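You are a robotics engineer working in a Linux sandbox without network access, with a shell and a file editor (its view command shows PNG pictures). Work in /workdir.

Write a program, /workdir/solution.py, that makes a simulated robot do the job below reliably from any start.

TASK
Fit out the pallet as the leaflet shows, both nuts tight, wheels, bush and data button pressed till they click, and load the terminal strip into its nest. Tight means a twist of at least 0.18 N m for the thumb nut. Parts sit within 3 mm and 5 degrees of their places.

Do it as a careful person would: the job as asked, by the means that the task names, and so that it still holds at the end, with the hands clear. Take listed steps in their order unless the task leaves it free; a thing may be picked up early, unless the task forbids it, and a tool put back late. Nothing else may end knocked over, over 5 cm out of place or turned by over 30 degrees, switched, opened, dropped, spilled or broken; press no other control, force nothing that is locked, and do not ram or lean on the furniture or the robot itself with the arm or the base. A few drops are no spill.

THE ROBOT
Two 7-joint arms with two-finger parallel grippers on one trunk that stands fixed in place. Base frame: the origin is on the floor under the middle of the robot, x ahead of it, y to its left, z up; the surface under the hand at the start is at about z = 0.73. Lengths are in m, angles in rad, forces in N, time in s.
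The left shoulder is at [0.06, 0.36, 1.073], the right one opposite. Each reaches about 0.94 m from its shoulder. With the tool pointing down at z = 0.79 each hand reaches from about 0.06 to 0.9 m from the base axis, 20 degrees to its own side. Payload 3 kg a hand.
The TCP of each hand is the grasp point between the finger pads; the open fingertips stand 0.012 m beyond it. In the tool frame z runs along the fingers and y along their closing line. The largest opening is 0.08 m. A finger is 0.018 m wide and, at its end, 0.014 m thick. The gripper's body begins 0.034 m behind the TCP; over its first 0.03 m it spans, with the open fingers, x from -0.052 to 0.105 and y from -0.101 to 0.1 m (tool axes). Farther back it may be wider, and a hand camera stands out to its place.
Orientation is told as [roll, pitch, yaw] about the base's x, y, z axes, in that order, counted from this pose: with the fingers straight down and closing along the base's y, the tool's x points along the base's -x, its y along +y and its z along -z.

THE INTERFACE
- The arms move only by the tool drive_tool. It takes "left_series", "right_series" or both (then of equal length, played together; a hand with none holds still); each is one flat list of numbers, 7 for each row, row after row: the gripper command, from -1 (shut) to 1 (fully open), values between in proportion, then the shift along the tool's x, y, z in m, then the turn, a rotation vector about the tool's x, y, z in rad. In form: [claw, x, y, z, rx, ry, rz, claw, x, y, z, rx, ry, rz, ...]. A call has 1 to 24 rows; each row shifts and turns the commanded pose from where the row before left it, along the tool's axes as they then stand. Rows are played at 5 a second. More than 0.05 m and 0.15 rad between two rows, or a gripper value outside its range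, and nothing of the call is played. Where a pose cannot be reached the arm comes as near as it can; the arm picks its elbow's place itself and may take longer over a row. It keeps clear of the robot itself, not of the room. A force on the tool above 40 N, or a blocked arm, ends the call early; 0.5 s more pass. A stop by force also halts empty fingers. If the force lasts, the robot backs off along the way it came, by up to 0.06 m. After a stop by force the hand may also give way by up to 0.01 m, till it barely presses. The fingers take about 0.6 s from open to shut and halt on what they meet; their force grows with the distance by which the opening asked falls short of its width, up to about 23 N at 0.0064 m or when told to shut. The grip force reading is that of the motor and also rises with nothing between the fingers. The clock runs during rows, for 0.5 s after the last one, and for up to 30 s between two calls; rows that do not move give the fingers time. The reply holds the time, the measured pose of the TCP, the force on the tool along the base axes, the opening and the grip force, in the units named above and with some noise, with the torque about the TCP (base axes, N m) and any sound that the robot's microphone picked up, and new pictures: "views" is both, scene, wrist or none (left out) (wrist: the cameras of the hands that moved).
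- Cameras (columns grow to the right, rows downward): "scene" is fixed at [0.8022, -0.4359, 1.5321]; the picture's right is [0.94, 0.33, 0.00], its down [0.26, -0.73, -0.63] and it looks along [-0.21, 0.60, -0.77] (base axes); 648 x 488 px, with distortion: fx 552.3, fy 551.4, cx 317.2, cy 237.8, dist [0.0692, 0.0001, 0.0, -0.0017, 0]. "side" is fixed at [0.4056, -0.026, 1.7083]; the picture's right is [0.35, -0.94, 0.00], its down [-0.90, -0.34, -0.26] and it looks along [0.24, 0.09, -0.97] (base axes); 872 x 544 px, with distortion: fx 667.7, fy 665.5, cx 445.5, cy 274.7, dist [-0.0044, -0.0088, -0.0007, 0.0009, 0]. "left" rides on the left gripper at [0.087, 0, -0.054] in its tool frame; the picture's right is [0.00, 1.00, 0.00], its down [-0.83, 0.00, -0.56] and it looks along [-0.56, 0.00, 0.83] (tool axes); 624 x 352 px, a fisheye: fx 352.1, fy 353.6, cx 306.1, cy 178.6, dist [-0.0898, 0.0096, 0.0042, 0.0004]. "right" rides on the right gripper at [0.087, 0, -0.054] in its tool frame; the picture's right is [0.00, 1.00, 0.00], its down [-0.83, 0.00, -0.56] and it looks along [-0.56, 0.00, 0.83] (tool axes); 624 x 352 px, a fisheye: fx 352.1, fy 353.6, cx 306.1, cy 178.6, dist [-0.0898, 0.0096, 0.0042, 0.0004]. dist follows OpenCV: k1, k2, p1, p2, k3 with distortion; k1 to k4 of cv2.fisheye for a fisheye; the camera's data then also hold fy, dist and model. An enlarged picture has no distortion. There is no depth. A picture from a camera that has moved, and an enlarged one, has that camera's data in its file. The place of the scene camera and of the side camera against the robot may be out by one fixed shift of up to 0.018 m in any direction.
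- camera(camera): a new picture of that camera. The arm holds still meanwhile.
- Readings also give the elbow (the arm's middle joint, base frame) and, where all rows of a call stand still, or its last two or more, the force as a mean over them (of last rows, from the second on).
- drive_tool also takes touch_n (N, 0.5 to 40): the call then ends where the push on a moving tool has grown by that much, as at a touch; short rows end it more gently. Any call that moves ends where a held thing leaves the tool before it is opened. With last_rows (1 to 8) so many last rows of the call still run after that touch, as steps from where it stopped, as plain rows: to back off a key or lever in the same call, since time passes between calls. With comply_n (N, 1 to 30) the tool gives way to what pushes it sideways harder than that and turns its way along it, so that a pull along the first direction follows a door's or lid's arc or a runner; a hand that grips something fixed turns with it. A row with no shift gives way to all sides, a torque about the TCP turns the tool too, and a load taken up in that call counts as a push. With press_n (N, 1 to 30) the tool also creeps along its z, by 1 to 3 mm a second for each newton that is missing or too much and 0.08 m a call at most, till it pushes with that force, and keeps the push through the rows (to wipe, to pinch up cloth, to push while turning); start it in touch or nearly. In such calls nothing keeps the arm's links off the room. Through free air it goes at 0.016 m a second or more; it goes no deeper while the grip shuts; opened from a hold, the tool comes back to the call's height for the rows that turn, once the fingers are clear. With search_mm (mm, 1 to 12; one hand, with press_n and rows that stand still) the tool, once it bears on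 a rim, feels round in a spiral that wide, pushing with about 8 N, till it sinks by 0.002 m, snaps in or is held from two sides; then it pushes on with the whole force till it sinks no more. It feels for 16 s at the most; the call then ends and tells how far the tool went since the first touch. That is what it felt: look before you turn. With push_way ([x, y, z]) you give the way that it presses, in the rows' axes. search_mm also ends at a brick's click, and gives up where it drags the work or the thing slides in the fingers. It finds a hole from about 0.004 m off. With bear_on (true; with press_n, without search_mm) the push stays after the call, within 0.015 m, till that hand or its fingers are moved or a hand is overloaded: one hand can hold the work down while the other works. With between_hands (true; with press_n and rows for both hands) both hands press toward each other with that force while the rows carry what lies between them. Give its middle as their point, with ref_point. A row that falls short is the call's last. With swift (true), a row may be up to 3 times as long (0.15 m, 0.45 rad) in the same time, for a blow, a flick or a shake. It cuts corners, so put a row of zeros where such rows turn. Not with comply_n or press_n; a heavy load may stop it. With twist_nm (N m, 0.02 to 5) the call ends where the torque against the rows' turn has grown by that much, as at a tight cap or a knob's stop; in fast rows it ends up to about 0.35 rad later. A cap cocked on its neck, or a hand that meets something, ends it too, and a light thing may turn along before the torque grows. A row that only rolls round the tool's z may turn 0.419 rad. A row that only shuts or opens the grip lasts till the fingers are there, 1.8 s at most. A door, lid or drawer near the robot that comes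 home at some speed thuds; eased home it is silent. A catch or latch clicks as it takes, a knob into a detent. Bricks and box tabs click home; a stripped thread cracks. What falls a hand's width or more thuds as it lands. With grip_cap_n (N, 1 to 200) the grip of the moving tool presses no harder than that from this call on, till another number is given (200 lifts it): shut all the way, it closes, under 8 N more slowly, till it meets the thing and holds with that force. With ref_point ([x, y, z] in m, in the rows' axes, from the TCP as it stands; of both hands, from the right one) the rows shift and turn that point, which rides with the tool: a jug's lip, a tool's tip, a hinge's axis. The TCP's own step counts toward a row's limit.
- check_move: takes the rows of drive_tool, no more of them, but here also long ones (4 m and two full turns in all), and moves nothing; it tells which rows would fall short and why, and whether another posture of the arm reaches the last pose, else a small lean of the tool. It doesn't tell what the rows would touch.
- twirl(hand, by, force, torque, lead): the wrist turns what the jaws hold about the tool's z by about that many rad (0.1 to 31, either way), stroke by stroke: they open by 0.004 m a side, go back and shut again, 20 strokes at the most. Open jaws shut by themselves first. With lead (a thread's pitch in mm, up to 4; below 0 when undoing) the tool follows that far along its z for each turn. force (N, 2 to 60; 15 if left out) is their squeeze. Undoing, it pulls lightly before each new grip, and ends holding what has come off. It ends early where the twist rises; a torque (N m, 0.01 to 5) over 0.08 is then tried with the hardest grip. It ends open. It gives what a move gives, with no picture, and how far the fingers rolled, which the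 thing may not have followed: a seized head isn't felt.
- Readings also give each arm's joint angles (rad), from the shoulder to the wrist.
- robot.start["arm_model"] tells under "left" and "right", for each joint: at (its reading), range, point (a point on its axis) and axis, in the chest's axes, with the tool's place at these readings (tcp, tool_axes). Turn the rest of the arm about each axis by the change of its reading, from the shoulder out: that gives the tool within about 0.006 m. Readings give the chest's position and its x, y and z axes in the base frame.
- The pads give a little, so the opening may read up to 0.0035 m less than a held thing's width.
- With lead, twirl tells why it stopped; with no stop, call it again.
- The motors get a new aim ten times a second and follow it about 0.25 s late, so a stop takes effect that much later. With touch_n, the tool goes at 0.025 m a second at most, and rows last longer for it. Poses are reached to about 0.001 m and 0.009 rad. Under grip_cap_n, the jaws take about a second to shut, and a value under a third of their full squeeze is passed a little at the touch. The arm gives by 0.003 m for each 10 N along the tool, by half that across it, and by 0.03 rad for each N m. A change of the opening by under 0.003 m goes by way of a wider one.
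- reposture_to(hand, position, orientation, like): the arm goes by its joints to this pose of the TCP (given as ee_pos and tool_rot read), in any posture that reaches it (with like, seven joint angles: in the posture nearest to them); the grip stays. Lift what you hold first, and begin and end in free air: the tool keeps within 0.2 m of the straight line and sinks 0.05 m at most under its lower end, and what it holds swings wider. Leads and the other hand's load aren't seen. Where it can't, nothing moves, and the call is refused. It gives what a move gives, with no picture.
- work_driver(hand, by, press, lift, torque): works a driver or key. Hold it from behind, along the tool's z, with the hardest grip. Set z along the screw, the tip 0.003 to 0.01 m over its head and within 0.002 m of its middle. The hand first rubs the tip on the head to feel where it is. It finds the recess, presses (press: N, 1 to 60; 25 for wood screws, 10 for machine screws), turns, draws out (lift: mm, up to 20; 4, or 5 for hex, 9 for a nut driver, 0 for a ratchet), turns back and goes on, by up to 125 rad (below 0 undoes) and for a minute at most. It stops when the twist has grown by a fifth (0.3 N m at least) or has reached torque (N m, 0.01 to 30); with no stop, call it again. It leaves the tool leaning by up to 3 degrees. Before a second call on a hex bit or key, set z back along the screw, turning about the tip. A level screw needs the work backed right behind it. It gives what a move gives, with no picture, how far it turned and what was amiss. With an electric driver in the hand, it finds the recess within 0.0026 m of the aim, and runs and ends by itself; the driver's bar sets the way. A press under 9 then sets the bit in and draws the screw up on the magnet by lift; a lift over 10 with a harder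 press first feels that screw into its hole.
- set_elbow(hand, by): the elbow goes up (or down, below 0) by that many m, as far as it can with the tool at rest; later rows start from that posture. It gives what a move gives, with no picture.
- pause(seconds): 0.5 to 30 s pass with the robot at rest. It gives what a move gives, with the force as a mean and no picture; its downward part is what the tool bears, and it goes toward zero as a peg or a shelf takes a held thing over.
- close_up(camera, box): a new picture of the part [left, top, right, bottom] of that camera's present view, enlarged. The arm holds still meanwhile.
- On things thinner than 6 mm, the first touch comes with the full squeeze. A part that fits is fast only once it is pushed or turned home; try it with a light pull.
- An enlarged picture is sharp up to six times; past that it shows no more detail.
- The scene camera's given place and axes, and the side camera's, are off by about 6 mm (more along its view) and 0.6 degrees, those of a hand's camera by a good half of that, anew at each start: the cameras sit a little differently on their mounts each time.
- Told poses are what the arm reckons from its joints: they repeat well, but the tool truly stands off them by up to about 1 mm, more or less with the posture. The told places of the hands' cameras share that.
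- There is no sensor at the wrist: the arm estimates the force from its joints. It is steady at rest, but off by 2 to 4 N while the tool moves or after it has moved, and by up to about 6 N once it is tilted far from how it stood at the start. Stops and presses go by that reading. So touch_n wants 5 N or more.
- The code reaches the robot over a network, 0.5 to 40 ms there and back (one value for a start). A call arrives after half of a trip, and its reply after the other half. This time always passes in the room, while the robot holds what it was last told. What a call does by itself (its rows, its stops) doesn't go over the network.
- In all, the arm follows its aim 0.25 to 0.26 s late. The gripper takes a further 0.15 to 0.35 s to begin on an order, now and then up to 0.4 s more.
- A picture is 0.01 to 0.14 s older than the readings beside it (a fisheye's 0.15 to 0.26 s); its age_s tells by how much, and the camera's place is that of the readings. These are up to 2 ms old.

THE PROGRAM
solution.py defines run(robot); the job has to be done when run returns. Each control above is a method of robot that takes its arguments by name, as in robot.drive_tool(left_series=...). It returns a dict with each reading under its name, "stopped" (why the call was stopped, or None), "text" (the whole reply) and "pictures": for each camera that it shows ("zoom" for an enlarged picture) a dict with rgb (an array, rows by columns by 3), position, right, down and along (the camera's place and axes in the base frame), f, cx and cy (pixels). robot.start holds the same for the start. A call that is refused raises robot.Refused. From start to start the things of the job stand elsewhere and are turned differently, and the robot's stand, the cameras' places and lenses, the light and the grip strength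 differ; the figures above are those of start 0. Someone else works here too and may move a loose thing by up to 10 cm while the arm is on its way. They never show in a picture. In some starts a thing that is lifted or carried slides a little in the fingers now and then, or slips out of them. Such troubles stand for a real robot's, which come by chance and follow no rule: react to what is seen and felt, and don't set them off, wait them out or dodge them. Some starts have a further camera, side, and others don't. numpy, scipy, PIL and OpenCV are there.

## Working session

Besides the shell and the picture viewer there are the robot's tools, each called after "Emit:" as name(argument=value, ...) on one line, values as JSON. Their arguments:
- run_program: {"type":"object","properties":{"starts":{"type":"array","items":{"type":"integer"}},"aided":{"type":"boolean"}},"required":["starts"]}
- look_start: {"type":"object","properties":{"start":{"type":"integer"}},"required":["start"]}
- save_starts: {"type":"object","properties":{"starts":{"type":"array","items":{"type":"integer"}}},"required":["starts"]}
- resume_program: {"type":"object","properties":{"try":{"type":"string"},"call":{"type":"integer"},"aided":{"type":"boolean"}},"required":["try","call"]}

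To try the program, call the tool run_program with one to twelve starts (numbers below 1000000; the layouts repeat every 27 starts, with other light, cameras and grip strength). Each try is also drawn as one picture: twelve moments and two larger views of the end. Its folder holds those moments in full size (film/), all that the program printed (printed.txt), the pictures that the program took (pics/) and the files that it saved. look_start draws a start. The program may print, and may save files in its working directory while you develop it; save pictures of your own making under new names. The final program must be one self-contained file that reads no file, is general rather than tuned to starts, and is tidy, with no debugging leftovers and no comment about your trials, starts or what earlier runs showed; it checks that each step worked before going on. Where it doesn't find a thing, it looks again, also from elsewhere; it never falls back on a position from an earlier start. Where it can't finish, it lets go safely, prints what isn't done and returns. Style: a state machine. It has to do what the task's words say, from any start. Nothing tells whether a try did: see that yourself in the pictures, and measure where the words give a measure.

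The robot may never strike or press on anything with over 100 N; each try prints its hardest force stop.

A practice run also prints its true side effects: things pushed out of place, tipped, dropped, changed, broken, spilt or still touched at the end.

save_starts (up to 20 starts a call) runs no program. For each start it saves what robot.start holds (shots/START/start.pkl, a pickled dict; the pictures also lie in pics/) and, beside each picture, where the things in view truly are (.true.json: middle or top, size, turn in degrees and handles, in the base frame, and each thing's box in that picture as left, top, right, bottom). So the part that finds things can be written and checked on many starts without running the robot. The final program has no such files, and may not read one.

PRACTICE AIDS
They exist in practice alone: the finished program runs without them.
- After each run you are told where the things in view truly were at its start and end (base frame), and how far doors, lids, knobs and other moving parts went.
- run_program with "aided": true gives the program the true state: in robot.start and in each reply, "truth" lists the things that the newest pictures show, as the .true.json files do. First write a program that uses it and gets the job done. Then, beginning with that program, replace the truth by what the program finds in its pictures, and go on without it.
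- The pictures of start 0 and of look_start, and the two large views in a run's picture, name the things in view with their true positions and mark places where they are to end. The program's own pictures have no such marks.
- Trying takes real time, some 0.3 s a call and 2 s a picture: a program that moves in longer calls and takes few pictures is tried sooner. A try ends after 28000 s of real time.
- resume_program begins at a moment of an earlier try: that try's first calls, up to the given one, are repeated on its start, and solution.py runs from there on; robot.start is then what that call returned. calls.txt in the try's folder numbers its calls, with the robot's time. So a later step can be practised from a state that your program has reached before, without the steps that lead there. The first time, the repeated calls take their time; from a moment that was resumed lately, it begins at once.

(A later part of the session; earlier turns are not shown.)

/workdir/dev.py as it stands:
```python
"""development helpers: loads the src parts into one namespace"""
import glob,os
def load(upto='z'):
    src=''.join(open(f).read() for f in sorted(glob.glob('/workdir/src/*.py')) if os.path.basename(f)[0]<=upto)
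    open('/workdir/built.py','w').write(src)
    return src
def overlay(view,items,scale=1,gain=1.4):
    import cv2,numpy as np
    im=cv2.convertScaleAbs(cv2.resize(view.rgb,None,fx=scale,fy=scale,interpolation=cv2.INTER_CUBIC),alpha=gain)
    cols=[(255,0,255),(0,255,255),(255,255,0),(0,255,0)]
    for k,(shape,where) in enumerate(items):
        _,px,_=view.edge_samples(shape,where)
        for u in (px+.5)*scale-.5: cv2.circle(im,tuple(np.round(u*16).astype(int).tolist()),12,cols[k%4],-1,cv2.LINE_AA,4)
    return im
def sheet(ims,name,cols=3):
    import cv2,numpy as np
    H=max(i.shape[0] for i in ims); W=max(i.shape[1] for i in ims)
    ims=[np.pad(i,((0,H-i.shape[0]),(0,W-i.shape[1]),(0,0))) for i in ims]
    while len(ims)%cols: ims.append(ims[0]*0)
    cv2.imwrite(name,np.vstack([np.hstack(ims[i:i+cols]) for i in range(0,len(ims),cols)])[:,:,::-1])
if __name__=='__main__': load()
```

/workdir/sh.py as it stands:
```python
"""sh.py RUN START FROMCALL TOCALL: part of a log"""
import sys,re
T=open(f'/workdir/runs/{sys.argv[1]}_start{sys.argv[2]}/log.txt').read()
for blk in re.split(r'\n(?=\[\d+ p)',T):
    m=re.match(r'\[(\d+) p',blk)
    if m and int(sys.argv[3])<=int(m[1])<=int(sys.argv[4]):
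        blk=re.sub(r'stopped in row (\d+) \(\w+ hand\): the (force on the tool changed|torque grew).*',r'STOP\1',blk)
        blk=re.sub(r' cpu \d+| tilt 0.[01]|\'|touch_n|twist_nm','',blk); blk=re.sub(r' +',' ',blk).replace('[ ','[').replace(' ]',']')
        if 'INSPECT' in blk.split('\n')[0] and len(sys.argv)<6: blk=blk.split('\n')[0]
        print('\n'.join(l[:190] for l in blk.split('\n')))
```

Emit:
run_program(starts=[417,418,419,420,421,422,423,424,425,426,427,428])

```text
start 417: the program ran to its end; ended at 952 s after 644 calls; force stops 0; side effects: none; picture: runs/038_start417/film.png
truly, at the start (base frame, m): steel dowel middle [0.63, 0.145, 0.758], turned -90.0 degrees; steel dowel middle [0.695, 0.145, 0.758], turned -90.0 degrees; nest block middle [0.78, 0.215, 0.748], turned -90.0 degrees; sensor flag middle [0.7, -0.13, 0.757], turned -90.0 degrees; terminal strip middle [0.81, -0.251, 0.748], turned -9.0 degrees; corner wheel middle [0.573, 0.27, 0.746], turned 171.0 degrees; corner wheel middle [0.646, 0.048, 0.746], turned 163.0 degrees; corner wheel middle [0.673, 0.404, 0.736], turned -2.0 degrees; corner wheel middle [0.733, 0.389, 0.736], turned -135.0 degrees; thumb nut middle [0.555, -0.19, 0.738], turned 97.0 degrees; thumb nut middle [0.561, -0.132, 0.741], turned -100.0 degrees; index bush middle [0.625, -0.267, 0.75], turned -16.0 degrees; data button middle [0.766, -0.141, 0.75], turned -9.0 degrees; pallet kit board middle [0.7, 0.01, 0.741], turned -90.0 degrees; pallet plate middle [0.74, 0.01, 0.763], turned -90.0 degrees; blue hose plug middle [0.682, -0.424, 0.747], turned -112.0 degrees
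truly, at the end (base frame, m): steel dowel middle [0.759, -0.02, 0.766], turned 81.0 degrees; steel dowel middle [0.759, 0.041, 0.766], turned -103.0 degrees; nest block middle [0.74, 0.011, 0.766], turned -90.0 degrees; sensor flag middle [0.69, 0.034, 0.765], turned -90.0 degrees; terminal strip middle [0.733, 0.011, 0.776], turned 90.0 degrees; corner wheel middle [0.686, -0.059, 0.766], turned 171.0 degrees; corner wheel middle [0.794, -0.059, 0.766], turned 162.0 degrees; corner wheel middle [0.795, 0.079, 0.766], turned -2.0 degrees; corner wheel middle [0.687, 0.079, 0.766], turned -150.0 degrees; thumb nut middle [0.74, -0.052, 0.781], turned 72.0 degrees; thumb nut middle [0.741, 0.072, 0.781], turned -119.0 degrees; index bush middle [0.691, -0.016, 0.76], turned 30.0 degrees; data button middle [0.789, 0.01, 0.759], turned -39.0 degrees; blue hose plug middle [0.682, -0.424, 0.747], turned -112.0 degrees; red hose plug middle [0.727, -0.424, 0.747], turned -112.0 degrees
CARRY: the right arm was stopped in row 1 (right hand): the held thing left the tool; the commanded pose is now the measured one
PRESS: the bush does not click
PRESS: the bush does not click
The pallet is fitted out.
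t 952 calls 644 mishaps 3 cpu 97 MB 239 elbow y 0.39

start 418: the program ran to its end; ended at 684 s after 426 calls; force stops 0; side effects: none; picture: runs/038_start418/film.png
truly, at the start (base frame, m): steel dowel middle [0.63, 0.195, 0.758], turned -90.0 degrees; steel dowel middle [0.695, 0.195, 0.758], turned -90.0 degrees; nest block middle [0.799, 0.374, 0.748], turned 71.0 degrees; sensor flag middle [0.7, -0.08, 0.757], turned -90.0 degrees; terminal strip middle [0.827, -0.195, 0.748], turned 174.0 degrees; corner wheel middle [0.624, 0.248, 0.746], turned -142.0 degrees; corner wheel middle [0.576, 0.025, 0.746], turned -29.0 degrees; corner wheel middle [0.693, 0.237, 0.746], turned 116.0 degrees; corner wheel middle [0.637, 0.149, 0.746], turned 130.0 degrees; thumb nut middle [0.663, -0.229, 0.747], turned -120.0 degrees; thumb nut middle [0.561, -0.046, 0.739], turned 179.0 degrees; index bush middle [0.782, -0.268, 0.74], turned 47.0 degrees; data button middle [0.547, -0.147, 0.74], turned -20.0 degrees; pallet plate middle [0.74, 0.06, 0.763], turned -90.0 degrees; pallet kit board middle [0.7, 0.06, 0.741], turned -90.0 degrees; blue hose plug middle [0.682, -0.374, 0.747], turned -112.0 degrees
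truly, at the end (base frame, m): steel dowel middle [0.759, 0.09, 0.766], turned -89.0 degrees; steel dowel middle [0.759, 0.03, 0.766], turned -79.0 degrees; nest block middle [0.741, 0.061, 0.766], turned -90.0 degrees; sensor flag middle [0.691, 0.084, 0.765], turned -90.0 degrees; terminal strip middle [0.733, 0.06, 0.776], turned -90.0 degrees; corner wheel middle [0.686, 0.129, 0.766], turned -143.0 degrees; corner wheel middle [0.794, -0.009, 0.766], turned 2.0 degrees; corner wheel middle [0.686, -0.009, 0.766], turned 146.0 degrees; corner wheel middle [0.794, 0.129, 0.766], turned 147.0 degrees; thumb nut middle [0.74, -0.002, 0.781], turned -151.0 degrees; thumb nut middle [0.74, 0.122, 0.781], turned 136.0 degrees; index bush middle [0.691, 0.034, 0.76], turned 31.0 degrees; data button middle [0.789, 0.06, 0.759], turned -35.0 degrees; blue hose plug middle [0.682, -0.374, 0.747], turned -112.0 degrees; red hose plug middle [0.727, -0.374, 0.747], turned -112.0 degrees
GRASP: the fingers missed the wheel
The pallet is fitted out.
t 684 calls 426 mishaps 1 cpu 85 MB 236 elbow y 0.39

start 419: the program ran to its end; ended at 614 s after 397 calls; force stops 0; side effects: none; picture: runs/038_start419/film.png
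truly, at the start (base frame, m): steel dowel middle [0.63, 0.145, 0.758], turned -90.0 degrees; steel dowel middle [0.695, 0.145, 0.758], turned -90.0 degrees; nest block middle [0.78, 0.215, 0.748], turned -90.0 degrees; sensor flag middle [0.7, -0.13, 0.757], turned -90.0 degrees; terminal strip middle [0.573, 0.034, 0.748], turned 61.0 degrees; corner wheel middle [0.653, 0.391, 0.736], turned 58.0 degrees; corner wheel middle [0.585, 0.162, 0.746], turned 70.0 degrees; corner wheel middle [0.7, 0.312, 0.746], turned 149.0 degrees; corner wheel middle [0.69, 0.181, 0.746], turned -90.0 degrees; thumb nut middle [0.617, -0.278, 0.747], turned 78.0 degrees; thumb nut middle [0.691, -0.221, 0.747], turned -164.0 degrees; index bush middle [0.841, -0.236, 0.74], turned 61.0 degrees; data button middle [0.594, -0.129, 0.75], turned -169.0 degrees; blue hose plug middle [0.682, -0.424, 0.747], turned -112.0 degrees; red hose plug middle [0.727, -0.424, 0.747], turned -112.0 degrees; pallet kit board middle [0.7, 0.01, 0.741], turned -90.0 degrees
truly, at the end (base frame, m): steel dowel middle [0.758, -0.021, 0.766], turned -98.0 degrees; steel dowel middle [0.758, 0.04, 0.766], turned -90.0 degrees; nest block middle [0.74, 0.01, 0.766], turned -90.0 degrees; sensor flag middle [0.69, 0.033, 0.765], turned -90.0 degrees; terminal strip middle [0.734, 0.01, 0.776], turned 90.0 degrees; corner wheel middle [0.686, -0.059, 0.766], turned 58.0 degrees; corner wheel middle [0.794, -0.059, 0.766], turned 70.0 degrees; corner wheel middle [0.686, 0.079, 0.766], turned 149.0 degrees; corner wheel middle [0.794, 0.079, 0.766], turned -60.0 degrees; thumb nut middle [0.74, -0.052, 0.781], turned 50.0 degrees; thumb nut middle [0.74, 0.072, 0.781], turned 139.0 degrees; index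 bush middle [0.691, -0.016, 0.76], turned 44.0 degrees; data button middle [0.789, 0.01, 0.759], turned -154.0 degrees; blue hose plug middle [0.682, -0.424, 0.747], turned -112.0 degrees; red hose plug middle [0.727, -0.424, 0.747], turned -112.0 degrees
The pallet is fitted out.
t 614 calls 397 mishaps 0 cpu 42 MB 216 elbow y 0.39

start 420: the program ran to its end; ended at 645 s after 423 calls; force stops 0; side effects: none; picture: runs/038_start420/film.png
truly, at the start (base frame, m): steel dowel middle [0.68, 0.195, 0.758], turned -90.0 degrees; steel dowel middle [0.745, 0.195, 0.758], turned -90.0 degrees; nest block middle [0.83, 0.265, 0.748], turned -90.0 degrees; sensor flag middle [0.75, -0.08, 0.757], turned -90.0 degrees; terminal strip middle [0.825, -0.095, 0.748], turned 122.0 degrees; corner wheel middle [0.65, 0.343, 0.746], turned -24.0 degrees; corner wheel middle [0.727, 0.321, 0.746], turned -171.0 degrees; corner wheel middle [0.597, 0.334, 0.736], turned -88.0 degrees; corner wheel middle [0.632, 0.213, 0.746], turned -133.0 degrees; thumb nut middle [0.627, 0.098, 0.747], turned 89.0 degrees; thumb nut middle [0.602, -0.163, 0.738], turned 151.0 degrees; index bush middle [0.799, -0.226, 0.75], turned -93.0 degrees; data button middle [0.683, -0.227, 0.75], turned 80.0 degrees; blue hose plug middle [0.732, -0.374, 0.747], turned -112.0 degrees; red hose plug middle [0.777, -0.374, 0.747], turned -112.0 degrees; pallet kit board middle [0.75, 0.06, 0.741], turned -90.0 degrees
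truly, at the end (base frame, m): steel dowel middle [0.767, 0.03, 0.766], turned -83.0 degrees; steel dowel middle [0.767, 0.09, 0.766], turned -97.0 degrees; nest block middle [0.749, 0.06, 0.766], turned -91.0 degrees; sensor flag middle [0.698, 0.085, 0.765], turned -90.0 degrees; terminal strip middle [0.742, 0.06, 0.776], turned 89.0 degrees; corner wheel middle [0.694, -0.008, 0.766], turned -25.0 degrees; corner wheel middle [0.802, -0.009, 0.766], turned -171.0 degrees; corner wheel middle [0.695, 0.13, 0.766], turned -88.0 degrees; corner wheel middle [0.803, 0.129, 0.766], turned -134.0 degrees; thumb nut middle [0.749, 0.122, 0.781], turned 63.0 degrees; thumb nut middle [0.748, -0.002, 0.781], turned 123.0 degrees; index bush middle [0.699, 0.035, 0.76], turned -109.0 degrees; data button middle [0.798, 0.06, 0.759], turned 124.0 degrees; blue hose plug middle [0.732, -0.374, 0.747], turned -112.0 degrees
The pallet is fitted out.
t 645 calls 423 mishaps 0 cpu 44 MB 227 elbow y 0.40

start 421: the program ran to its end; ended at 764 s after 491 calls; force stops 0; side effects: none; picture: runs/038_start421/film.png
truly, at the start (base frame, m): steel dowel middle [0.68, 0.195, 0.758], turned -90.0 degrees; steel dowel middle [0.745, 0.195, 0.758], turned -90.0 degrees; nest block middle [0.83, 0.265, 0.748], turned -90.0 degrees; sensor flag middle [0.75, -0.08, 0.757], turned -90.0 degrees; terminal strip middle [0.724, -0.28, 0.738], turned -2.0 degrees; corner wheel middle [0.613, 0.262, 0.742], turned -52.0 degrees; corner wheel middle [0.731, 0.405, 0.736], turned 65.0 degrees; corner wheel middle [0.604, 0.339, 0.736], turned -31.0 degrees; corner wheel middle [0.683, 0.473, 0.736], turned 169.0 degrees; thumb nut middle [0.64, -0.089,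 0.747], turned 101.0 degrees; thumb nut middle [0.612, 0.108, 0.742], turned 56.0 degrees; index bush middle [0.873, -0.219, 0.75], turned 126.0 degrees; data button middle [0.594, -0.192, 0.74], turned -85.0 degrees; blue hose plug middle [0.732, -0.374, 0.747], turned -112.0 degrees; red hose plug middle [0.777, -0.374, 0.747], turned -112.0 degrees; pallet kit board middle [0.75, 0.06, 0.741], turned -90.0 degrees
truly, at the end (base frame, m): steel dowel middle [0.768, 0.028, 0.766], turned -89.0 degrees; steel dowel middle [0.768, 0.088, 0.766], turned -87.0 degrees; nest block middle [0.75, 0.058, 0.766], turned -90.0 degrees; sensor flag middle [0.699, 0.083, 0.765], turned -90.0 degrees; terminal strip middle [0.742, 0.058, 0.776], turned 90.0 degrees; corner wheel middle [0.695, -0.01, 0.766], turned -30.0 degrees; corner wheel middle [0.803, -0.011, 0.766], turned -9.0 degrees; corner wheel middle [0.804, 0.127, 0.766], turned -31.0 degrees; corner wheel middle [0.696, 0.128, 0.766], turned 167.0 degrees; thumb nut middle [0.75, 0.121, 0.781], turned 72.0 degrees; thumb nut middle [0.749, -0.003, 0.781], turned -61.0 degrees; index bush middle [0.7, 0.033, 0.76], turned 122.0 degrees; data button middle [0.798, 0.058, 0.759], turned -71.0 degrees; blue hose plug middle [0.732, -0.374, 0.747], turned -112.0 degrees
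CARRY: the bush has swung too far in the fingers
The pallet is fitted out.
t 764 calls 491 mishaps 1 cpu 57 MB 229 elbow y 0.41

start 422: the program ran to its end; ended at 647 s after 408 calls; force stops 0; side effects: none; picture: runs/038_start422/film.png
truly, at the start (base frame, m): steel dowel middle [0.63, 0.145, 0.758], turned -90.0 degrees; steel dowel middle [0.695, 0.145, 0.758], turned -90.0 degrees; nest block middle [0.608, 0.015, 0.748], turned -74.0 degrees; sensor flag middle [0.7, -0.13, 0.757], turned -90.0 degrees; terminal strip middle [0.579, -0.288, 0.748], turned -173.0 degrees; corner wheel middle [0.884, 0.335, 0.736], turned -126.0 degrees; corner wheel middle [0.733, 0.409, 0.736], turned 169.0 degrees; corner wheel middle [0.799, 0.202, 0.746], turned -12.0 degrees; corner wheel middle [0.668, 0.384, 0.736], turned 162.0 degrees; thumb nut middle [0.572, -0.14, 0.747], turned 164.0 degrees; thumb nut middle [0.572, -0.205, 0.747], turned -149.0 degrees; index bush middle [0.73, -0.181, 0.75], turned -100.0 degrees; data button middle [0.783, -0.177, 0.75], turned -109.0 degrees; blue hose plug middle [0.682, -0.424, 0.747], turned -112.0 degrees; red hose plug middle [0.727, -0.424, 0.747], turned -112.0 degrees; pallet kit board middle [0.7, 0.01, 0.741], turned -90.0 degrees
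truly, at the end (base frame, m): steel dowel middle [0.758, -0.02, 0.766], turned -75.0 degrees; steel dowel middle [0.758, 0.04, 0.766], turned -98.0 degrees; nest block middle [0.74, 0.009, 0.766], turned -91.0 degrees; sensor flag middle [0.69, 0.034, 0.765], turned -90.0 degrees; terminal strip middle [0.734, 0.009, 0.776], turned -91.0 degrees; corner wheel middle [0.794, -0.059, 0.766], turned -126.0 degrees; corner wheel middle [0.686, 0.079, 0.766], turned 168.0 degrees; corner wheel middle [0.794, 0.079, 0.766], turned 1.0 degrees; corner wheel middle [0.686, -0.059, 0.766], turned 162.0 degrees; thumb nut middle [0.74, 0.072, 0.781], turned 137.0 degrees; thumb nut middle [0.74, -0.052, 0.781], turned -178.0 degrees; index bush middle [0.691, -0.016, 0.76], turned -115.0 degrees; data button middle [0.789, 0.01, 0.759], turned -94.0 degrees; blue hose plug middle [0.682, -0.424, 0.747], turned -112.0 degrees; red hose plug middle [0.727, -0.424, 0.747], turned -112.0 degrees
CARRY: the left arm was stopped in row 7 (left hand): the held thing left the tool; the commanded pose is now the measured one
The pallet is fitted out.
t 647 calls 408 mishaps 1 cpu 62 MB 221 elbow y 0.39

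start 423: the program ran to its end; ended at 740 s after 465 calls; force stops 0; side effects: none; picture: runs/038_start423/film.png
truly, at the start (base frame, m): steel dowel middle [0.68, 0.145, 0.758], turned -90.0 degrees; steel dowel middle [0.745, 0.145, 0.758], turned -90.0 degrees; nest block middle [0.85, 0.316, 0.748], turned 7.0 degrees; sensor flag middle [0.75, -0.13, 0.757], turned -90.0 degrees; terminal strip middle [0.763, -0.336, 0.738], turned -173.0 degrees; corner wheel middle [0.621, 0.145, 0.746], turned 110.0 degrees; corner wheel middle [0.728, 0.374, 0.736], turned 142.0 degrees; corner wheel middle [0.672, 0.109, 0.746], turned -119.0 degrees; corner wheel middle [0.63, 0.205, 0.746], turned -103.0 degrees; thumb nut middle [0.787, -0.279, 0.747], turned -71.0 degrees; thumb nut middle [0.708, -0.226, 0.747], turned -99.0 degrees; index bush middle [0.676, -0.053, 0.75], turned 116.0 degrees; data button middle [0.651, 0.053, 0.75], turned -142.0 degrees; blue hose plug middle [0.732, -0.424, 0.747], turned -112.0 degrees; red hose plug middle [0.777, -0.424, 0.747], turned -112.0 degrees
truly, at the end (base frame, m): steel dowel middle [0.777, -0.021, 0.766], turned -87.0 degrees; steel dowel middle [0.777, 0.039, 0.766], turned -96.0 degrees; nest block middle [0.759, 0.01, 0.766], turned -90.0 degrees; sensor flag middle [0.709, 0.033, 0.765], turned -90.0 degrees; terminal strip middle [0.752, 0.01, 0.776], turned -90.0 degrees; corner wheel middle [0.812, -0.06, 0.766], turned 109.0 degrees; corner wheel middle [0.705, 0.079, 0.766], turned 141.0 degrees; corner wheel middle [0.813, 0.078, 0.766], turned -75.0 degrees; corner wheel middle [0.704, -0.059, 0.766], turned -103.0 degrees; thumb nut middle [0.759, 0.071, 0.781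], turned -163.0 degrees; thumb nut middle [0.758, -0.053, 0.781], turned -129.0 degrees; index bush middle [0.71, -0.017, 0.76], turned 105.0 degrees; data button middle [0.808, 0.009, 0.759], turned -143.0 degrees; blue hose plug middle [0.732, -0.424, 0.747], turned -112.0 degrees
CARRY: the right arm was stopped in row 7 (right hand): the held thing left the tool; the commanded pose is now the measured one
The pallet is fitted out.
t 740 calls 465 mishaps 1 cpu 59 MB 237 elbow y 0.39

start 424: the program ran to its end; ended at 571 s after 375 calls; force stops 0; side effects: none; picture: runs/038_start424/film.png
truly, at the start (base frame, m): steel dowel middle [0.63, 0.295, 0.758], turned -90.0 degrees; steel dowel middle [0.695, 0.295, 0.758], turned -90.0 degrees; nest block middle [0.807, 0.451, 0.748], turned 4.0 degrees; sensor flag middle [0.7, 0.02, 0.757], turned -90.0 degrees; terminal strip middle [0.58, 0.013, 0.748], turned 89.0 degrees; corner wheel middle [0.652, 0.456, 0.746], turned 76.0 degrees; corner wheel middle [0.583, 0.18, 0.746], turned -175.0 degrees; corner wheel middle [0.732, 0.343, 0.746], turned 112.0 degrees; corner wheel middle [0.617, 0.122, 0.746], turned 91.0 degrees; thumb nut middle [0.676, -0.107, 0.747], turned -178.0 degrees; thumb nut middle [0.611, 0.232, 0.747], turned -18.0 degrees; index bush middle [0.584, -0.057, 0.75], turned 27.0 degrees; data button middle [0.731, 0.002, 0.75], turned 155.0 degrees; blue hose plug middle [0.682, -0.274, 0.747], turned -112.0 degrees; red hose plug middle [0.727, -0.274, 0.747], turned -112.0 degrees; pallet kit board middle [0.7, 0.16, 0.741], turned -90.0 degrees
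truly, at the end (base frame, m): steel dowel middle [0.758, 0.19, 0.766], turned -88.0 degrees; steel dowel middle [0.758, 0.13, 0.766], turned -91.0 degrees; nest block middle [0.739, 0.16, 0.766], turned -90.0 degrees; sensor flag middle [0.689, 0.184, 0.765], turned -90.0 degrees; terminal strip middle [0.732, 0.16, 0.776], turned 90.0 degrees; corner wheel middle [0.794, 0.229, 0.766], turned 76.0 degrees; corner wheel middle [0.686, 0.229, 0.766], turned 170.0 degrees; corner wheel middle [0.793, 0.091, 0.766], turned 112.0 degrees; corner wheel middle [0.685, 0.091, 0.766], turned 91.0 degrees; thumb nut middle [0.74, 0.222, 0.781], turned 150.0 degrees; thumb nut middle [0.739, 0.098, 0.781], turned -47.0 degrees; index bush middle [0.691, 0.134, 0.76], turned 1.0 degrees; data button middle [0.789, 0.16, 0.759], turned -176.0 degrees; blue hose plug middle [0.682, -0.274, 0.747], turned -112.0 degrees; red hose plug middle [0.727, -0.274, 0.747], turned -112.0 degrees
CARRY: the left arm was stopped in row 1 (left hand): the held thing left the tool; the commanded pose is now the measured one
The pallet is fitted out.
t 571 calls 375 mishaps 1 cpu 44 MB 218 elbow y 0.39

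start 425: the program ran to its end; ended at 747 s after 465 calls; force stops 0; side effects: none; picture: runs/038_start425/film.png
truly, at the start (base frame, m): steel dowel middle [0.68, 0.145, 0.758], turned -90.0 degrees; steel dowel middle [0.745, 0.145, 0.758], turned -90.0 degrees; nest block middle [0.83, 0.215, 0.748], turned -90.0 degrees; sensor flag middle [0.75, -0.13, 0.757], turned -90.0 degrees; terminal strip middle [0.781, -0.308, 0.747], turned -41.0 degrees; corner wheel middle [0.903, 0.364, 0.736], turned -173.0 degrees; corner wheel middle [0.657, 0.098, 0.746], turned 170.0 degrees; corner wheel middle [0.632, 0.183, 0.746], turned 66.0 degrees; corner wheel middle [0.684, 0.044, 0.746], turned -169.0 degrees; thumb nut middle [0.594, 0.074, 0.738], turned 58.0 degrees; thumb nut middle [0.769, -0.181, 0.747], turned 47.0 degrees; index bush middle [0.673, -0.349, 0.739], turned 152.0 degrees; data button middle [0.602, -0.227, 0.74], turned 151.0 degrees; blue hose plug middle [0.732, -0.424, 0.747], turned -112.0 degrees; red hose plug middle [0.777, -0.424, 0.747], turned -112.0 degrees; pallet kit board middle [0.75, 0.01, 0.741], turned -90.0 degrees
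truly, at the end (base frame, m): steel dowel middle [0.777, -0.021, 0.766], turned -77.0 degrees; steel dowel middle [0.778, 0.039, 0.766], turned -96.0 degrees; nest block middle [0.76, 0.009, 0.766], turned -91.0 degrees; sensor flag middle [0.709, 0.035, 0.765], turned -91.0 degrees; terminal strip middle [0.753, 0.009, 0.776], turned -91.0 degrees; corner wheel middle [0.814, 0.078, 0.766], turned 178.0 degrees; corner wheel middle [0.706, 0.079, 0.766], turned 169.0 degrees; corner wheel middle [0.704, -0.059, 0.766], turned 66.0 degrees; corner wheel middle [0.812, -0.06, 0.766], turned -169.0 degrees; thumb nut middle [0.76, 0.072, 0.781], turned 22.0 degrees; thumb nut middle [0.758, -0.052, 0.781], turned 10.0 degrees; index bush middle [0.71, -0.016, 0.76], turned 164.0 degrees; data button middle [0.808, 0.009, 0.759], turned 149.0 degrees; blue hose plug middle [0.732, -0.424, 0.747], turned -112.0 degrees
The pallet is fitted out.
t 747 calls 465 mishaps 0 cpu 69 MB 227 elbow y 0.40

start 426: the program ran to its end; ended at 736 s after 492 calls; force stops 0; side effects: none; picture: runs/038_start426/film.png
truly, at the start (base frame, m): steel dowel middle [0.68, 0.245, 0.758], turned -90.0 degrees; steel dowel middle [0.745, 0.245, 0.758], turned -90.0 degrees; nest block middle [0.843, 0.367, 0.748], turned -90.0 degrees; sensor flag middle [0.75, -0.03, 0.757], turned -90.0 degrees; terminal strip middle [0.655, -0.186, 0.748], turned -57.0 degrees; corner wheel middle [0.726, 0.348, 0.746], turned 108.0 degrees; corner wheel middle [0.645, 0.476, 0.736], turned 94.0 degrees; corner wheel middle [0.745, 0.479, 0.736], turned -135.0 degrees; corner wheel middle [0.594, 0.298, 0.736], turned -5.0 degrees; thumb nut middle [0.64, 0.118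, 0.747], turned 28.0 degrees; thumb nut middle [0.666, -0.02, 0.747], turned -36.0 degrees; index bush middle [0.699, 0.038, 0.75], turned -125.0 degrees; data button middle [0.795, -0.248, 0.74], turned -150.0 degrees; blue hose plug middle [0.732, -0.324, 0.747], turned -112.0 degrees; pallet kit board middle [0.75, 0.11, 0.741], turned -90.0 degrees; pallet plate middle [0.79, 0.11, 0.763], turned -90.0 degrees
truly, at the end (base frame, m): steel dowel middle [0.788, 0.14, 0.766], turned -91.0 degrees; steel dowel middle [0.788, 0.08, 0.766], turned -90.0 degrees; nest block middle [0.77, 0.11, 0.766], turned -90.0 degrees; sensor flag middle [0.72, 0.134, 0.765], turned -90.0 degrees; terminal strip middle [0.763, 0.11, 0.776], turned -90.0 degrees; corner wheel middle [0.824, 0.179, 0.766], turned 107.0 degrees; corner wheel middle [0.715, 0.041, 0.766], turned 94.0 degrees; corner wheel middle [0.823, 0.041, 0.766], turned -136.0 degrees; corner wheel middle [0.716, 0.179, 0.766], turned -5.0 degrees; thumb nut middle [0.77, 0.172, 0.781], turned -6.0 degrees; thumb nut middle [0.769, 0.048, 0.781], turned -71.0 degrees; index bush middle [0.72, 0.084, 0.76], turned -61.0 degrees; data button middle [0.818, 0.11, 0.759], turned -132.0 degrees; blue hose plug middle [0.732, -0.324, 0.747], turned -112.0 degrees
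APPROACH: the bush is not where it was
The pallet is fitted out.
t 736 calls 492 mishaps 1 cpu 63 MB 222 elbow y 0.46

start 427: the program ran to its end; ended at 701 s after 467 calls; force stops 0; side effects: none; picture: runs/038_start427/film.png
truly, at the start (base frame, m): steel dowel middle [0.68, 0.195, 0.758], turned -90.0 degrees; steel dowel middle [0.745, 0.195, 0.758], turned -90.0 degrees; nest block middle [0.83, 0.265, 0.748], turned -90.0 degrees; sensor flag middle [0.75, -0.08, 0.757], turned -90.0 degrees; terminal strip middle [0.656, -0.303, 0.738], turned 118.0 degrees; corner wheel middle [0.628, 0.451, 0.736], turned 61.0 degrees; corner wheel middle [0.688, 0.439, 0.736], turned 49.0 degrees; corner wheel middle [0.746, 0.254, 0.746], turned 177.0 degrees; corner wheel middle [0.611, -0.036, 0.742], turned -12.0 degrees; thumb nut middle [0.597, 0.148, 0.738], turned -129.0 degrees; thumb nut middle [0.792, -0.248, 0.747], turned -10.0 degrees; index bush middle [0.596, -0.115, 0.739], turned -90.0 degrees; data button middle [0.592, -0.156, 0.74], turned -123.0 degrees; pallet kit board middle [0.75, 0.06, 0.741], turned -90.0 degrees; blue hose plug middle [0.732, -0.374, 0.747], turned -112.0 degrees; pallet plate middle [0.79, 0.06, 0.763], turned -90.0 degrees
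truly, at the end (base frame, m): steel dowel middle [0.767, 0.03, 0.766], turned -73.0 degrees; steel dowel middle [0.767, 0.09, 0.766], turned -98.0 degrees; nest block middle [0.749, 0.059, 0.766], turned -90.0 degrees; sensor flag middle [0.698, 0.085, 0.765], turned -90.0 degrees; terminal strip middle [0.742, 0.059, 0.776], turned 90.0 degrees; corner wheel middle [0.694, -0.009, 0.766], turned 61.0 degrees; corner wheel middle [0.802, -0.009, 0.766], turned 49.0 degrees; corner wheel middle [0.694, 0.129, 0.766], turned 177.0 degrees; corner wheel middle [0.802, 0.129, 0.766], turned -27.0 degrees; thumb nut middle [0.748, 0.122, 0.781], turned -162.0 degrees; thumb nut middle [0.748, -0.002, 0.781], turned -34.0 degrees; index bush middle [0.699, 0.034, 0.76], turned -165.0 degrees; data button middle [0.797, 0.06, 0.759], turned -78.0 degrees; blue hose plug middle [0.732, -0.374, 0.747], turned -112.0 degrees
CHECK: the terminal strip does not show in its seat
The pallet is fitted out.
t 702 calls 467 mishaps 1 cpu 47 MB 224 elbow y 0.41

start 428: the program ran to its end; ended at 713 s after 458 calls; force stops 0; side effects: none; picture: runs/038_start428/film.png
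truly, at the start (base frame, m): steel dowel middle [0.73, 0.145, 0.758], turned -90.0 degrees; steel dowel middle [0.795, 0.145, 0.758], turned -90.0 degrees; nest block middle [0.88, 0.215, 0.748], turned -90.0 degrees; sensor flag middle [0.8, -0.13, 0.757], turned -90.0 degrees; terminal strip middle [0.709, -0.003, 0.748], turned 38.0 degrees; corner wheel middle [0.656, 0.115, 0.736], turned -45.0 degrees; corner wheel middle [0.655, 0.066, 0.736], turned -154.0 degrees; corner wheel middle [0.783, 0.327, 0.742], turned 169.0 degrees; corner wheel middle [0.648, 0.219, 0.736], turned -161.0 degrees; thumb nut middle [0.653, -0.209, 0.738], turned -165.0 degrees; thumb nut middle [0.645, -0.126, 0.738], turned 63.0 degrees; index bush middle [0.86, -0.099, 0.75], turned -19.0 degrees; data button middle [0.648, -0.259, 0.742], turned -102.0 degrees; blue hose plug middle [0.782, -0.424, 0.747], turned -112.0 degrees; red hose plug middle [0.827, -0.424, 0.747], turned -112.0 degrees
truly, at the end (base frame, m): steel dowel middle [0.777, -0.02, 0.766], turned -91.0 degrees; steel dowel middle [0.778, 0.041, 0.766], turned -98.0 degrees; nest block middle [0.759, 0.011, 0.766], turned -91.0 degrees; sensor flag middle [0.709, 0.035, 0.765], turned -90.0 degrees; terminal strip middle [0.752, 0.01, 0.776], turned 89.0 degrees; corner wheel middle [0.705, 0.08, 0.766], turned -55.0 degrees; corner wheel middle [0.813, -0.058, 0.766], turned -140.0 degrees; corner wheel middle [0.813, 0.08, 0.766], turned 60.0 degrees; corner wheel middle [0.705, -0.058, 0.766], turned -163.0 degrees; thumb nut middle [0.759, -0.051, 0.781], turned 166.0 degrees; thumb nut middle [0.759, 0.073, 0.781], turned 32.0 degrees; index bush middle [0.71, -0.015, 0.76], turned -50.0 degrees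; data button middle [0.808, 0.011, 0.759], turned 25.0 degrees
The pallet is fitted out.
t 713 calls 458 mishaps 0 cpu 55 MB 226 elbow y 0.38
```

```bash
cd /workdir && python lg.py 038 | cut -c1-620; for d in runs/038_start*; do echo -n "$(grep -c 'heard: snap' $d/log.txt) "; done
```

```text
start417 gf ['26.7'] SURV dowR <<63 CARRY: the right arm was stopped in row 1 (right hand): the held thing left the tool; the command>> RECO INSP SURV dowL*(30/60) dowL:6 dowL:6S nesL:6 nutR:6 Tt nutL(44/10):6S Tt wheL:6 wheL:6S wheL:6S wheR:6S butR:6S busR:20S <<448 PRESS: the bush does not click>> RECO INSP SURV busR(7/45) busR(9/35):20S <<533 PRESS: the bush does not click>> RECO INSP SURV busR(27/10) busR(31/10):6 flaR:6 strR:6 INSP
start418 gf ['30.6'] SURV dowL:6 dowL:6S nesL:6 nutR nutR:6 Tt nutL:6S Tt wheL:6 wheL wheL:6S wheL:6 wheL(38/20) wheL*(35/22) wheL*(36/22) <<303 GRASP: the fingers missed the wheel>> RECO INSP SURV wheR wheR:6 butL:6 busR:6 flaR flaR:6 strR:6S INSP
start419 gf ['40.9'] SURV dowR:6 dowL:6 nesL:6 nutR:6 Tt nutR:6 Tt wheL:6S wheL:6S wheR:6S wheL:6S butL:6 busR:6S flaR flaR:6 strR:6 INSP
start420 gf ['38.2'] SURV PULL dowL:6 dowL:6S nesL:6 nutL:6 Tt nutL:6 Tt wheL:6 wheL:6S wheL:6 wheL:6S butL(30/30):6S busR:6 flaR:6 strR* strL:6 INSP
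start421 gf ['28.5'] SURV PULL dowL:6 dowL:6S nesL:6 nutL:6 Tt nutR(25/30) nutR(23/30):6 Tt wheL:6 wheL:6S wheL:6S wheR(26/10):6 butL:6S busR busR:6S <<402 CARRY: the bush has swung too far in the fingers>> RECO busL:6 flaR:6 strR* strR* strL:6 INSP
start422 gf ['36.5'] SURV dowL:6S dowL:6S nesL:6 nutL:6 Tt nutR:6 Tt wheL:6S wheL <<260 CARRY: the left arm was stopped in row 7 (left hand): the held thing left the tool; the commanded>> RECO INSP SURV wheL:6 wheL:6S wheL:6 butR:6S busR:6 flaR:6 strR:6 INSP
start423 gf ['35.0'] SURV busR* busR* PULL dowL:6 dowL:6 nesL nesL:6 nutR nutR:6 Tt nutR nutR:6 Tt wheL:6S wheL:6S wheR:6S wheL:6S butL:6 busL:6 flaR flaR:6 strR <<420 CARRY: the right arm was stopped in row 7 (right hand): the held thing left the tool; the command>> RECO INSP SURV strR:6S INSP
start424 gf ['28.8'] SURV dowL:6S dowL:6 nesL:6 nutL:6 Tt nutL:6 Tt wheL:6 wheL:6 wheL:6 wheL:6 butL:6 busL <<301 CARRY: the left arm was stopped in row 1 (left hand): the held thing left the tool; the commanded>> RECO INSP SURV busR:6 flaL:6 strL:6 INSP
start425 gf ['31.2'] SURV wheR* PULL dowL:6 dowL:6 nesL:6 nutL:6 Tt nutR:6 Tt wheL:6 wheL:6S wheR:6 wheL:6S butL:6S busR* busR* busL(30/60):6 flaR flaR:6S strR:6 INSP
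start426 gf ['31.0'] SURV busR* PULL dowL:6 dowL:6 nesL:6 nutL:6 Tt nutL:6 Tt wheL:6 wheL:6S wheL:6 wheL:6S butR* butL:6S busL <<369 APPROACH: the bush is not where it was>> RECO INSP SURV busR*(30/60) busL:6 flaL:6 strL:6 INSP
start427 gf ['31.6'] SURV PULL dowL:6 dowL:6 nesL* nesL:6 nutL:6 Tt nutR:6 Tt wheL:6 wheL:6 wheL:6 wheL(32/0):6S butL:6 busL*(30/60) busL*(30/60) busR busR:6 flaR flaR:6 strR:6 <<458 CHECK: the terminal strip does not show in its seat>> RECO INSP
start428 gf ['20.8'] SURV strR* PULL dowL:6 dowL:6 nesL* nesL:6 nutL:6 Tt nutL:6 Tt wheL:6S wheL:6 wheR:6S wheL(30/10):6S butL*(30/60) butL:6 busR:6 flaR:6 strR:6 INSP
6 6 6 6 6 6 6 6 6 6 6 6 
```

```bash
cd /workdir && python sh.py 038 417 425 600 x | grep -v "ELBOW\|identify\|board\|flag \[\|strip \[" | cut -c1-200 | head -100
```

```text
[425 p103] 629s CHOOSE
 bush [625.3 -266.6 754.1] yaw 0.0 right -> (-49.1, -26) cost 3.7 w 18.0 play 5 lean 20/20
[425 p103] 629s APPROACH
 p104 look_again: 0.95 [1.3 -1. -0.4] [-0.9 -1.1 -0.]
[432 p104] 636s GRASP
 [434] r {: 9} [625.2 -265.6 764.6] F[-0.8 1.9 1.8] Tz -0.05 op 28.6 
[436 p104] 642s CARRY
 p105 measure_held: [-0.1 0.5 -0.6] [0.2 1.7 -0.1] op 17.1 gf 27.3
 p106 measure_pallet: [740. 10.4 756.9] yaw -0.4 0.66
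 target [690.7 -15.2 763.6] yaw -105.5 tool z goal 773.9
[440 p106] 646s INSERT
 [442] r {: 6} [688.2 -14.8 782.1] F[-0.3 1.4 1.7] Tz -0.01 op 17.1 STOP3
 [443] r {press_n: 9, search_mm: 3} [691. -16.9 778.4] F[0.4 2.4 1.8] Tz -0.1 op 16.8 the right tool went since the first touch: [0.0021, -0.002, -0.0036] | stopped in row 2 (right hand): it
 [444] r {: 12} [691.5 -17.2 777.5] F[0.8 2. 3.1] Tz -0.06 op 16.8 STOP4
 [445] r {: 20} [694. -17. 774.3] F[4.2 1.7 16.6] Tz -0.05 op 16.8 
[448 p106] 670s PRESS
 [454] l {: 12} [692.1 -16.7 788.9] F[2.5 1.1 0.6] Tz 0.01 op 10.1 STOP7
 [455] l {: 22} [693.7 -17.2 788.6] F[2.2 1.5 2.2] Tz -0.07 op 10.4 STOP6
 MISHAP the bush does not click
[456 p106] 685s RECOVER
[456 p106] 685s INSPECT
 p107 measure_pallet: [740.4 10.3 757.1] yaw -0.1 0.82
 p107 measure_seated: bush 0.20 [-0.1 0.1 -0.1] [-0.7 -0.3 -0.]
 p108 measure_pallet: [740.7 10.3 756.9] yaw -0.1 0.84
 p108 measure_seated: bush 0.18 [0. -0.3 0.6] [-0. -0.5 -0.]
 p109 measure_pallet: [740.4 10.1 757.1] yaw -0.0 0.82
 p109 measure_seated: bush 0.15 [-0.5 -0.4 -0.5] [0.2 -0.3 0.]
 p110 measure_pallet: [739.8 11.3 757.] yaw -0.2 0.84
 p110 measure_seated: bush 0.10 [-0.3 -0. -0.2] [-0.2 -0.3 -0.]
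 p111 measure_pallet: [740.1 11.1 757.1] yaw -0.3 0.82
 p111 measure_seated: bush 0.21 [-0.1 0.1 -0.4] [0. -0.3 -0.]
 p112 measure_pallet: [740.4 11. 757.1] yaw -0.3 0.84
 p112 measure_seated: bush 0.14 [0.3 -0.1 -0.2] [-0.3 -0.1 -0.]
[480 p112] 720s SURVEY
 bush [695.5 -17. 770.1] tilt 38.2 yaw 76.6 0.74
[497 p121] 742s CHOOSE
 bush [695.5 -17. 770.1] tilt 38.2 yaw 76.6 right -> (-49.1, -26) cost 12.2 w 18.0 play 5 lean 7/45
[497 p121] 742s APPROACH
 p122 look_again: 0.81 [3. -0.7 -1.3] [-0.2 -2.4 -0.3]
[507 p122] 758s CHOOSE
 bush [698.4 -17.7 768.8] tilt 35.8 yaw 75.8 right -> (-49.1, -26) cost 10.9 w 18.0 play 2 lean 9/35
[507 p122] 758s APPROACH
 p123 look_again: 0.84 [-0.1 0.5 -0.9] [0.3 -0.1 -0.2]
[512 p123] 764s GRASP
 [514] r {: 9} [699. -18.9 780.8] F[0.5 0.9 1.7] Tz 0.07 op 22.1 
[516 p123] 770s CARRY
 p124 measure_held: [-4.7 -0.1 1.4] [-0. -16.6 -0.] op 16.8 gf 27.0
 p125 measure_pallet: [740.7 10.3 757.1] yaw -0.2 0.87
 target [691.5 -15.5 763.8] yaw 74.9 tool z goal 777.2
[525 p125] 777s INSERT
 [527] r {: 6} [683.2 -13.4 782.4] F[-0.8 2.7 1.8] Tz -0.24 op 16.8 STOP5
 [528] r {press_n: 9, search_mm: 3} [677.6 -12.5 774.9] F[-1.8 2.8 1.7] Tz -0.3 op 16.8 the right tool went since the first touch: [-0.0057, 0.0009, -0.007] | stopped in row 2 (right hand): 
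 [529] r {: 12} [676.8 -11.5 773.6] F[-3.7 2.8 3.5] Tz -0.37 op 16.8 STOP2
 [530] r {: 20} [677.1 -11.3 772.2] F[-6.2 1.2 15.7] Tz -0.35 op 16.8 
[533 p125] 797s PRESS
 [544] l {: 12} [692.1 -15.8 790.1] F[0.2 0.7 1.1] Tz 0.0 op 10.1 STOP7
 [545] l {: 22} [692.9 -16.1 789.4] F[2.2 0.7 3.2] Tz -0.09 op 10.1 STOP6
 MISHAP the bush does not click
[546 p125] 819s RECOVER
[546 p125] 819s INSPECT
 p126 measure_pallet: [740.1 10.5 757.] yaw -0.1 0.82
 p126 measure_seated: bush 0.25 [0.1 -0.4 0.1] [-1. -0.2 0.]
 p127 measure_pallet: [740.8 10.3 757.] yaw -0.0 0.80
 p127 measure_seated: bush 0.15 [0. -0.1 0.3] [0.2 -0.1 0.]
 p128 measure_pallet: [740.5 10.1 757.] yaw -0.1 0.83
 p128 measure_seated: bush 0.13 [0. 1.1 0.9] [-0.3 0.3 -0.]
 p129 measure_pallet: [740. 10.9 757.] yaw -0.3 0.83
 p129 measure_seated: bush 0.20 [-0.5 1.3 0.2] [1. -0.1 0.]
 p130 measure_pallet: [740.2 11.3 757.1] yaw -0.3 0.82
 p130 measure_seated: bush 0.23 [0.1 -0.3 -0.] [-1.9 -0.1 -0.]
 p131 measure_pallet: [740.2 10.8 757.2] yaw -0.3 0.82
 p131 measure_seated: bush 0.09 [-0.1 -0.3 -0.1] [0.2 0.6 0.]
[567 p131] 849s SURVEY
 bush [682.5 -12.8 771.5] tilt 36.8 yaw -102.3 0.96
[583 p139] 871s CHOOSE
 bush [682.5 -12.8 771.5] tilt 36.8 yaw -102.3 right -> (-49.1, -26) cost 5.7 w 18.0 play 5 lean 27/10
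[583 p139] 871s APPROACH
 p140 look_again: 0.81 [1. 0.9 -3.3] [-1.2 -3.6 -0.3]
[586 p140] 877s CHOOSE
 bush [683.5 -11.9 768.1] tilt 40.6 yaw -103.1 right -> (-49.1, -26) cost 6.2 w 18.0 play 5 lean 31/10
[586 p140] 877s APPROACH
 p141 look_again: 0.83 [0.6 -1.1 -0.2] [0.4 -0.1 0.4]
[588 p141] 879s GRASP
 [590] r {: 9} [677.3 -11.8 777.8] F[-1.2 1.4 1.] Tz -0.05 op 27.7 
[592 p141] 885s CARRY
 p142 measure_held: [-0.9 0.2 1.3] [0.2 3.6 0.] op 16.8 gf 26.9
 p143 measure_pallet: [739.9 10.7 756.9] yaw -0.3 0.82
 target [690.6 -15.1 763.6] yaw -90.2 tool z goal 776.9
```

```bash
cd /workdir && ls && wc -l src/* && cat mk.py && diff -r src src_037 && echo same
```

```text
__pycache__
ba.py
built.py
ck.py
dev.py
drop.py
ds.py
e1.py
e10.py
e2.py
e3.py
e4.py
e5.py
e6.py
e7.py
e8.py
e9.py
ed.py
held.pkl
id.pkl
ik.py
lg.py
lib0.py
m1.txt
m2.txt
mk.py
mock.py
mos.py
o1.txt
o2.txt
o34.pkl
pics
pp.py
rp.py
runs
sh.py
shots
sol_024.py
solution.py
src
src_024
src_026
src_031
src_032
src_034
src_035
src_035b
src_036
src_037
st.py
start0
t1.py
t10.py
t10b.py
t11.py
t12.py
t13.py
t14.py
t15.py
t16.py
t17.py
t18.py
t19.py
t2.py
t20.py
t21.py
t22.py
t23.py
t24.py
t25.py
t26.py
t27.py
t28.py
t29.py
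t3.py
t30.py
t31.py
t32.py
t33.py
t34.py
t35.py
t36.py
t37.py
t38.py
t39.py
t4.py
t40.py
t41.py
t42.py
t43.py
t44.py
t45.py
t5.py
t6.py
t7.py
t8.py
t9.py
tab.py
tail.py
tri.py
v
xl.py
   112 src/a_geometry.py
   259 src/b_shapes.py
   219 src/c_vision.py
   298 src/d_arm.py
   196 src/e_bench.py
   339 src/f_finding.py
   429 src/g_planning.py
   656 src/h_job.py
  2508 total
"""builds solution.py: mk.py [final]"""
import dev,sys
src=dev.load('z')
if 'final' not in sys.argv: src+=open('/workdir/tail.py').read()
if 'drop' in sys.argv: src+=open('/workdir/drop.py').read()
compile(src,'solution.py','exec'); open('/workdir/solution.py','w').write(src)
same
```

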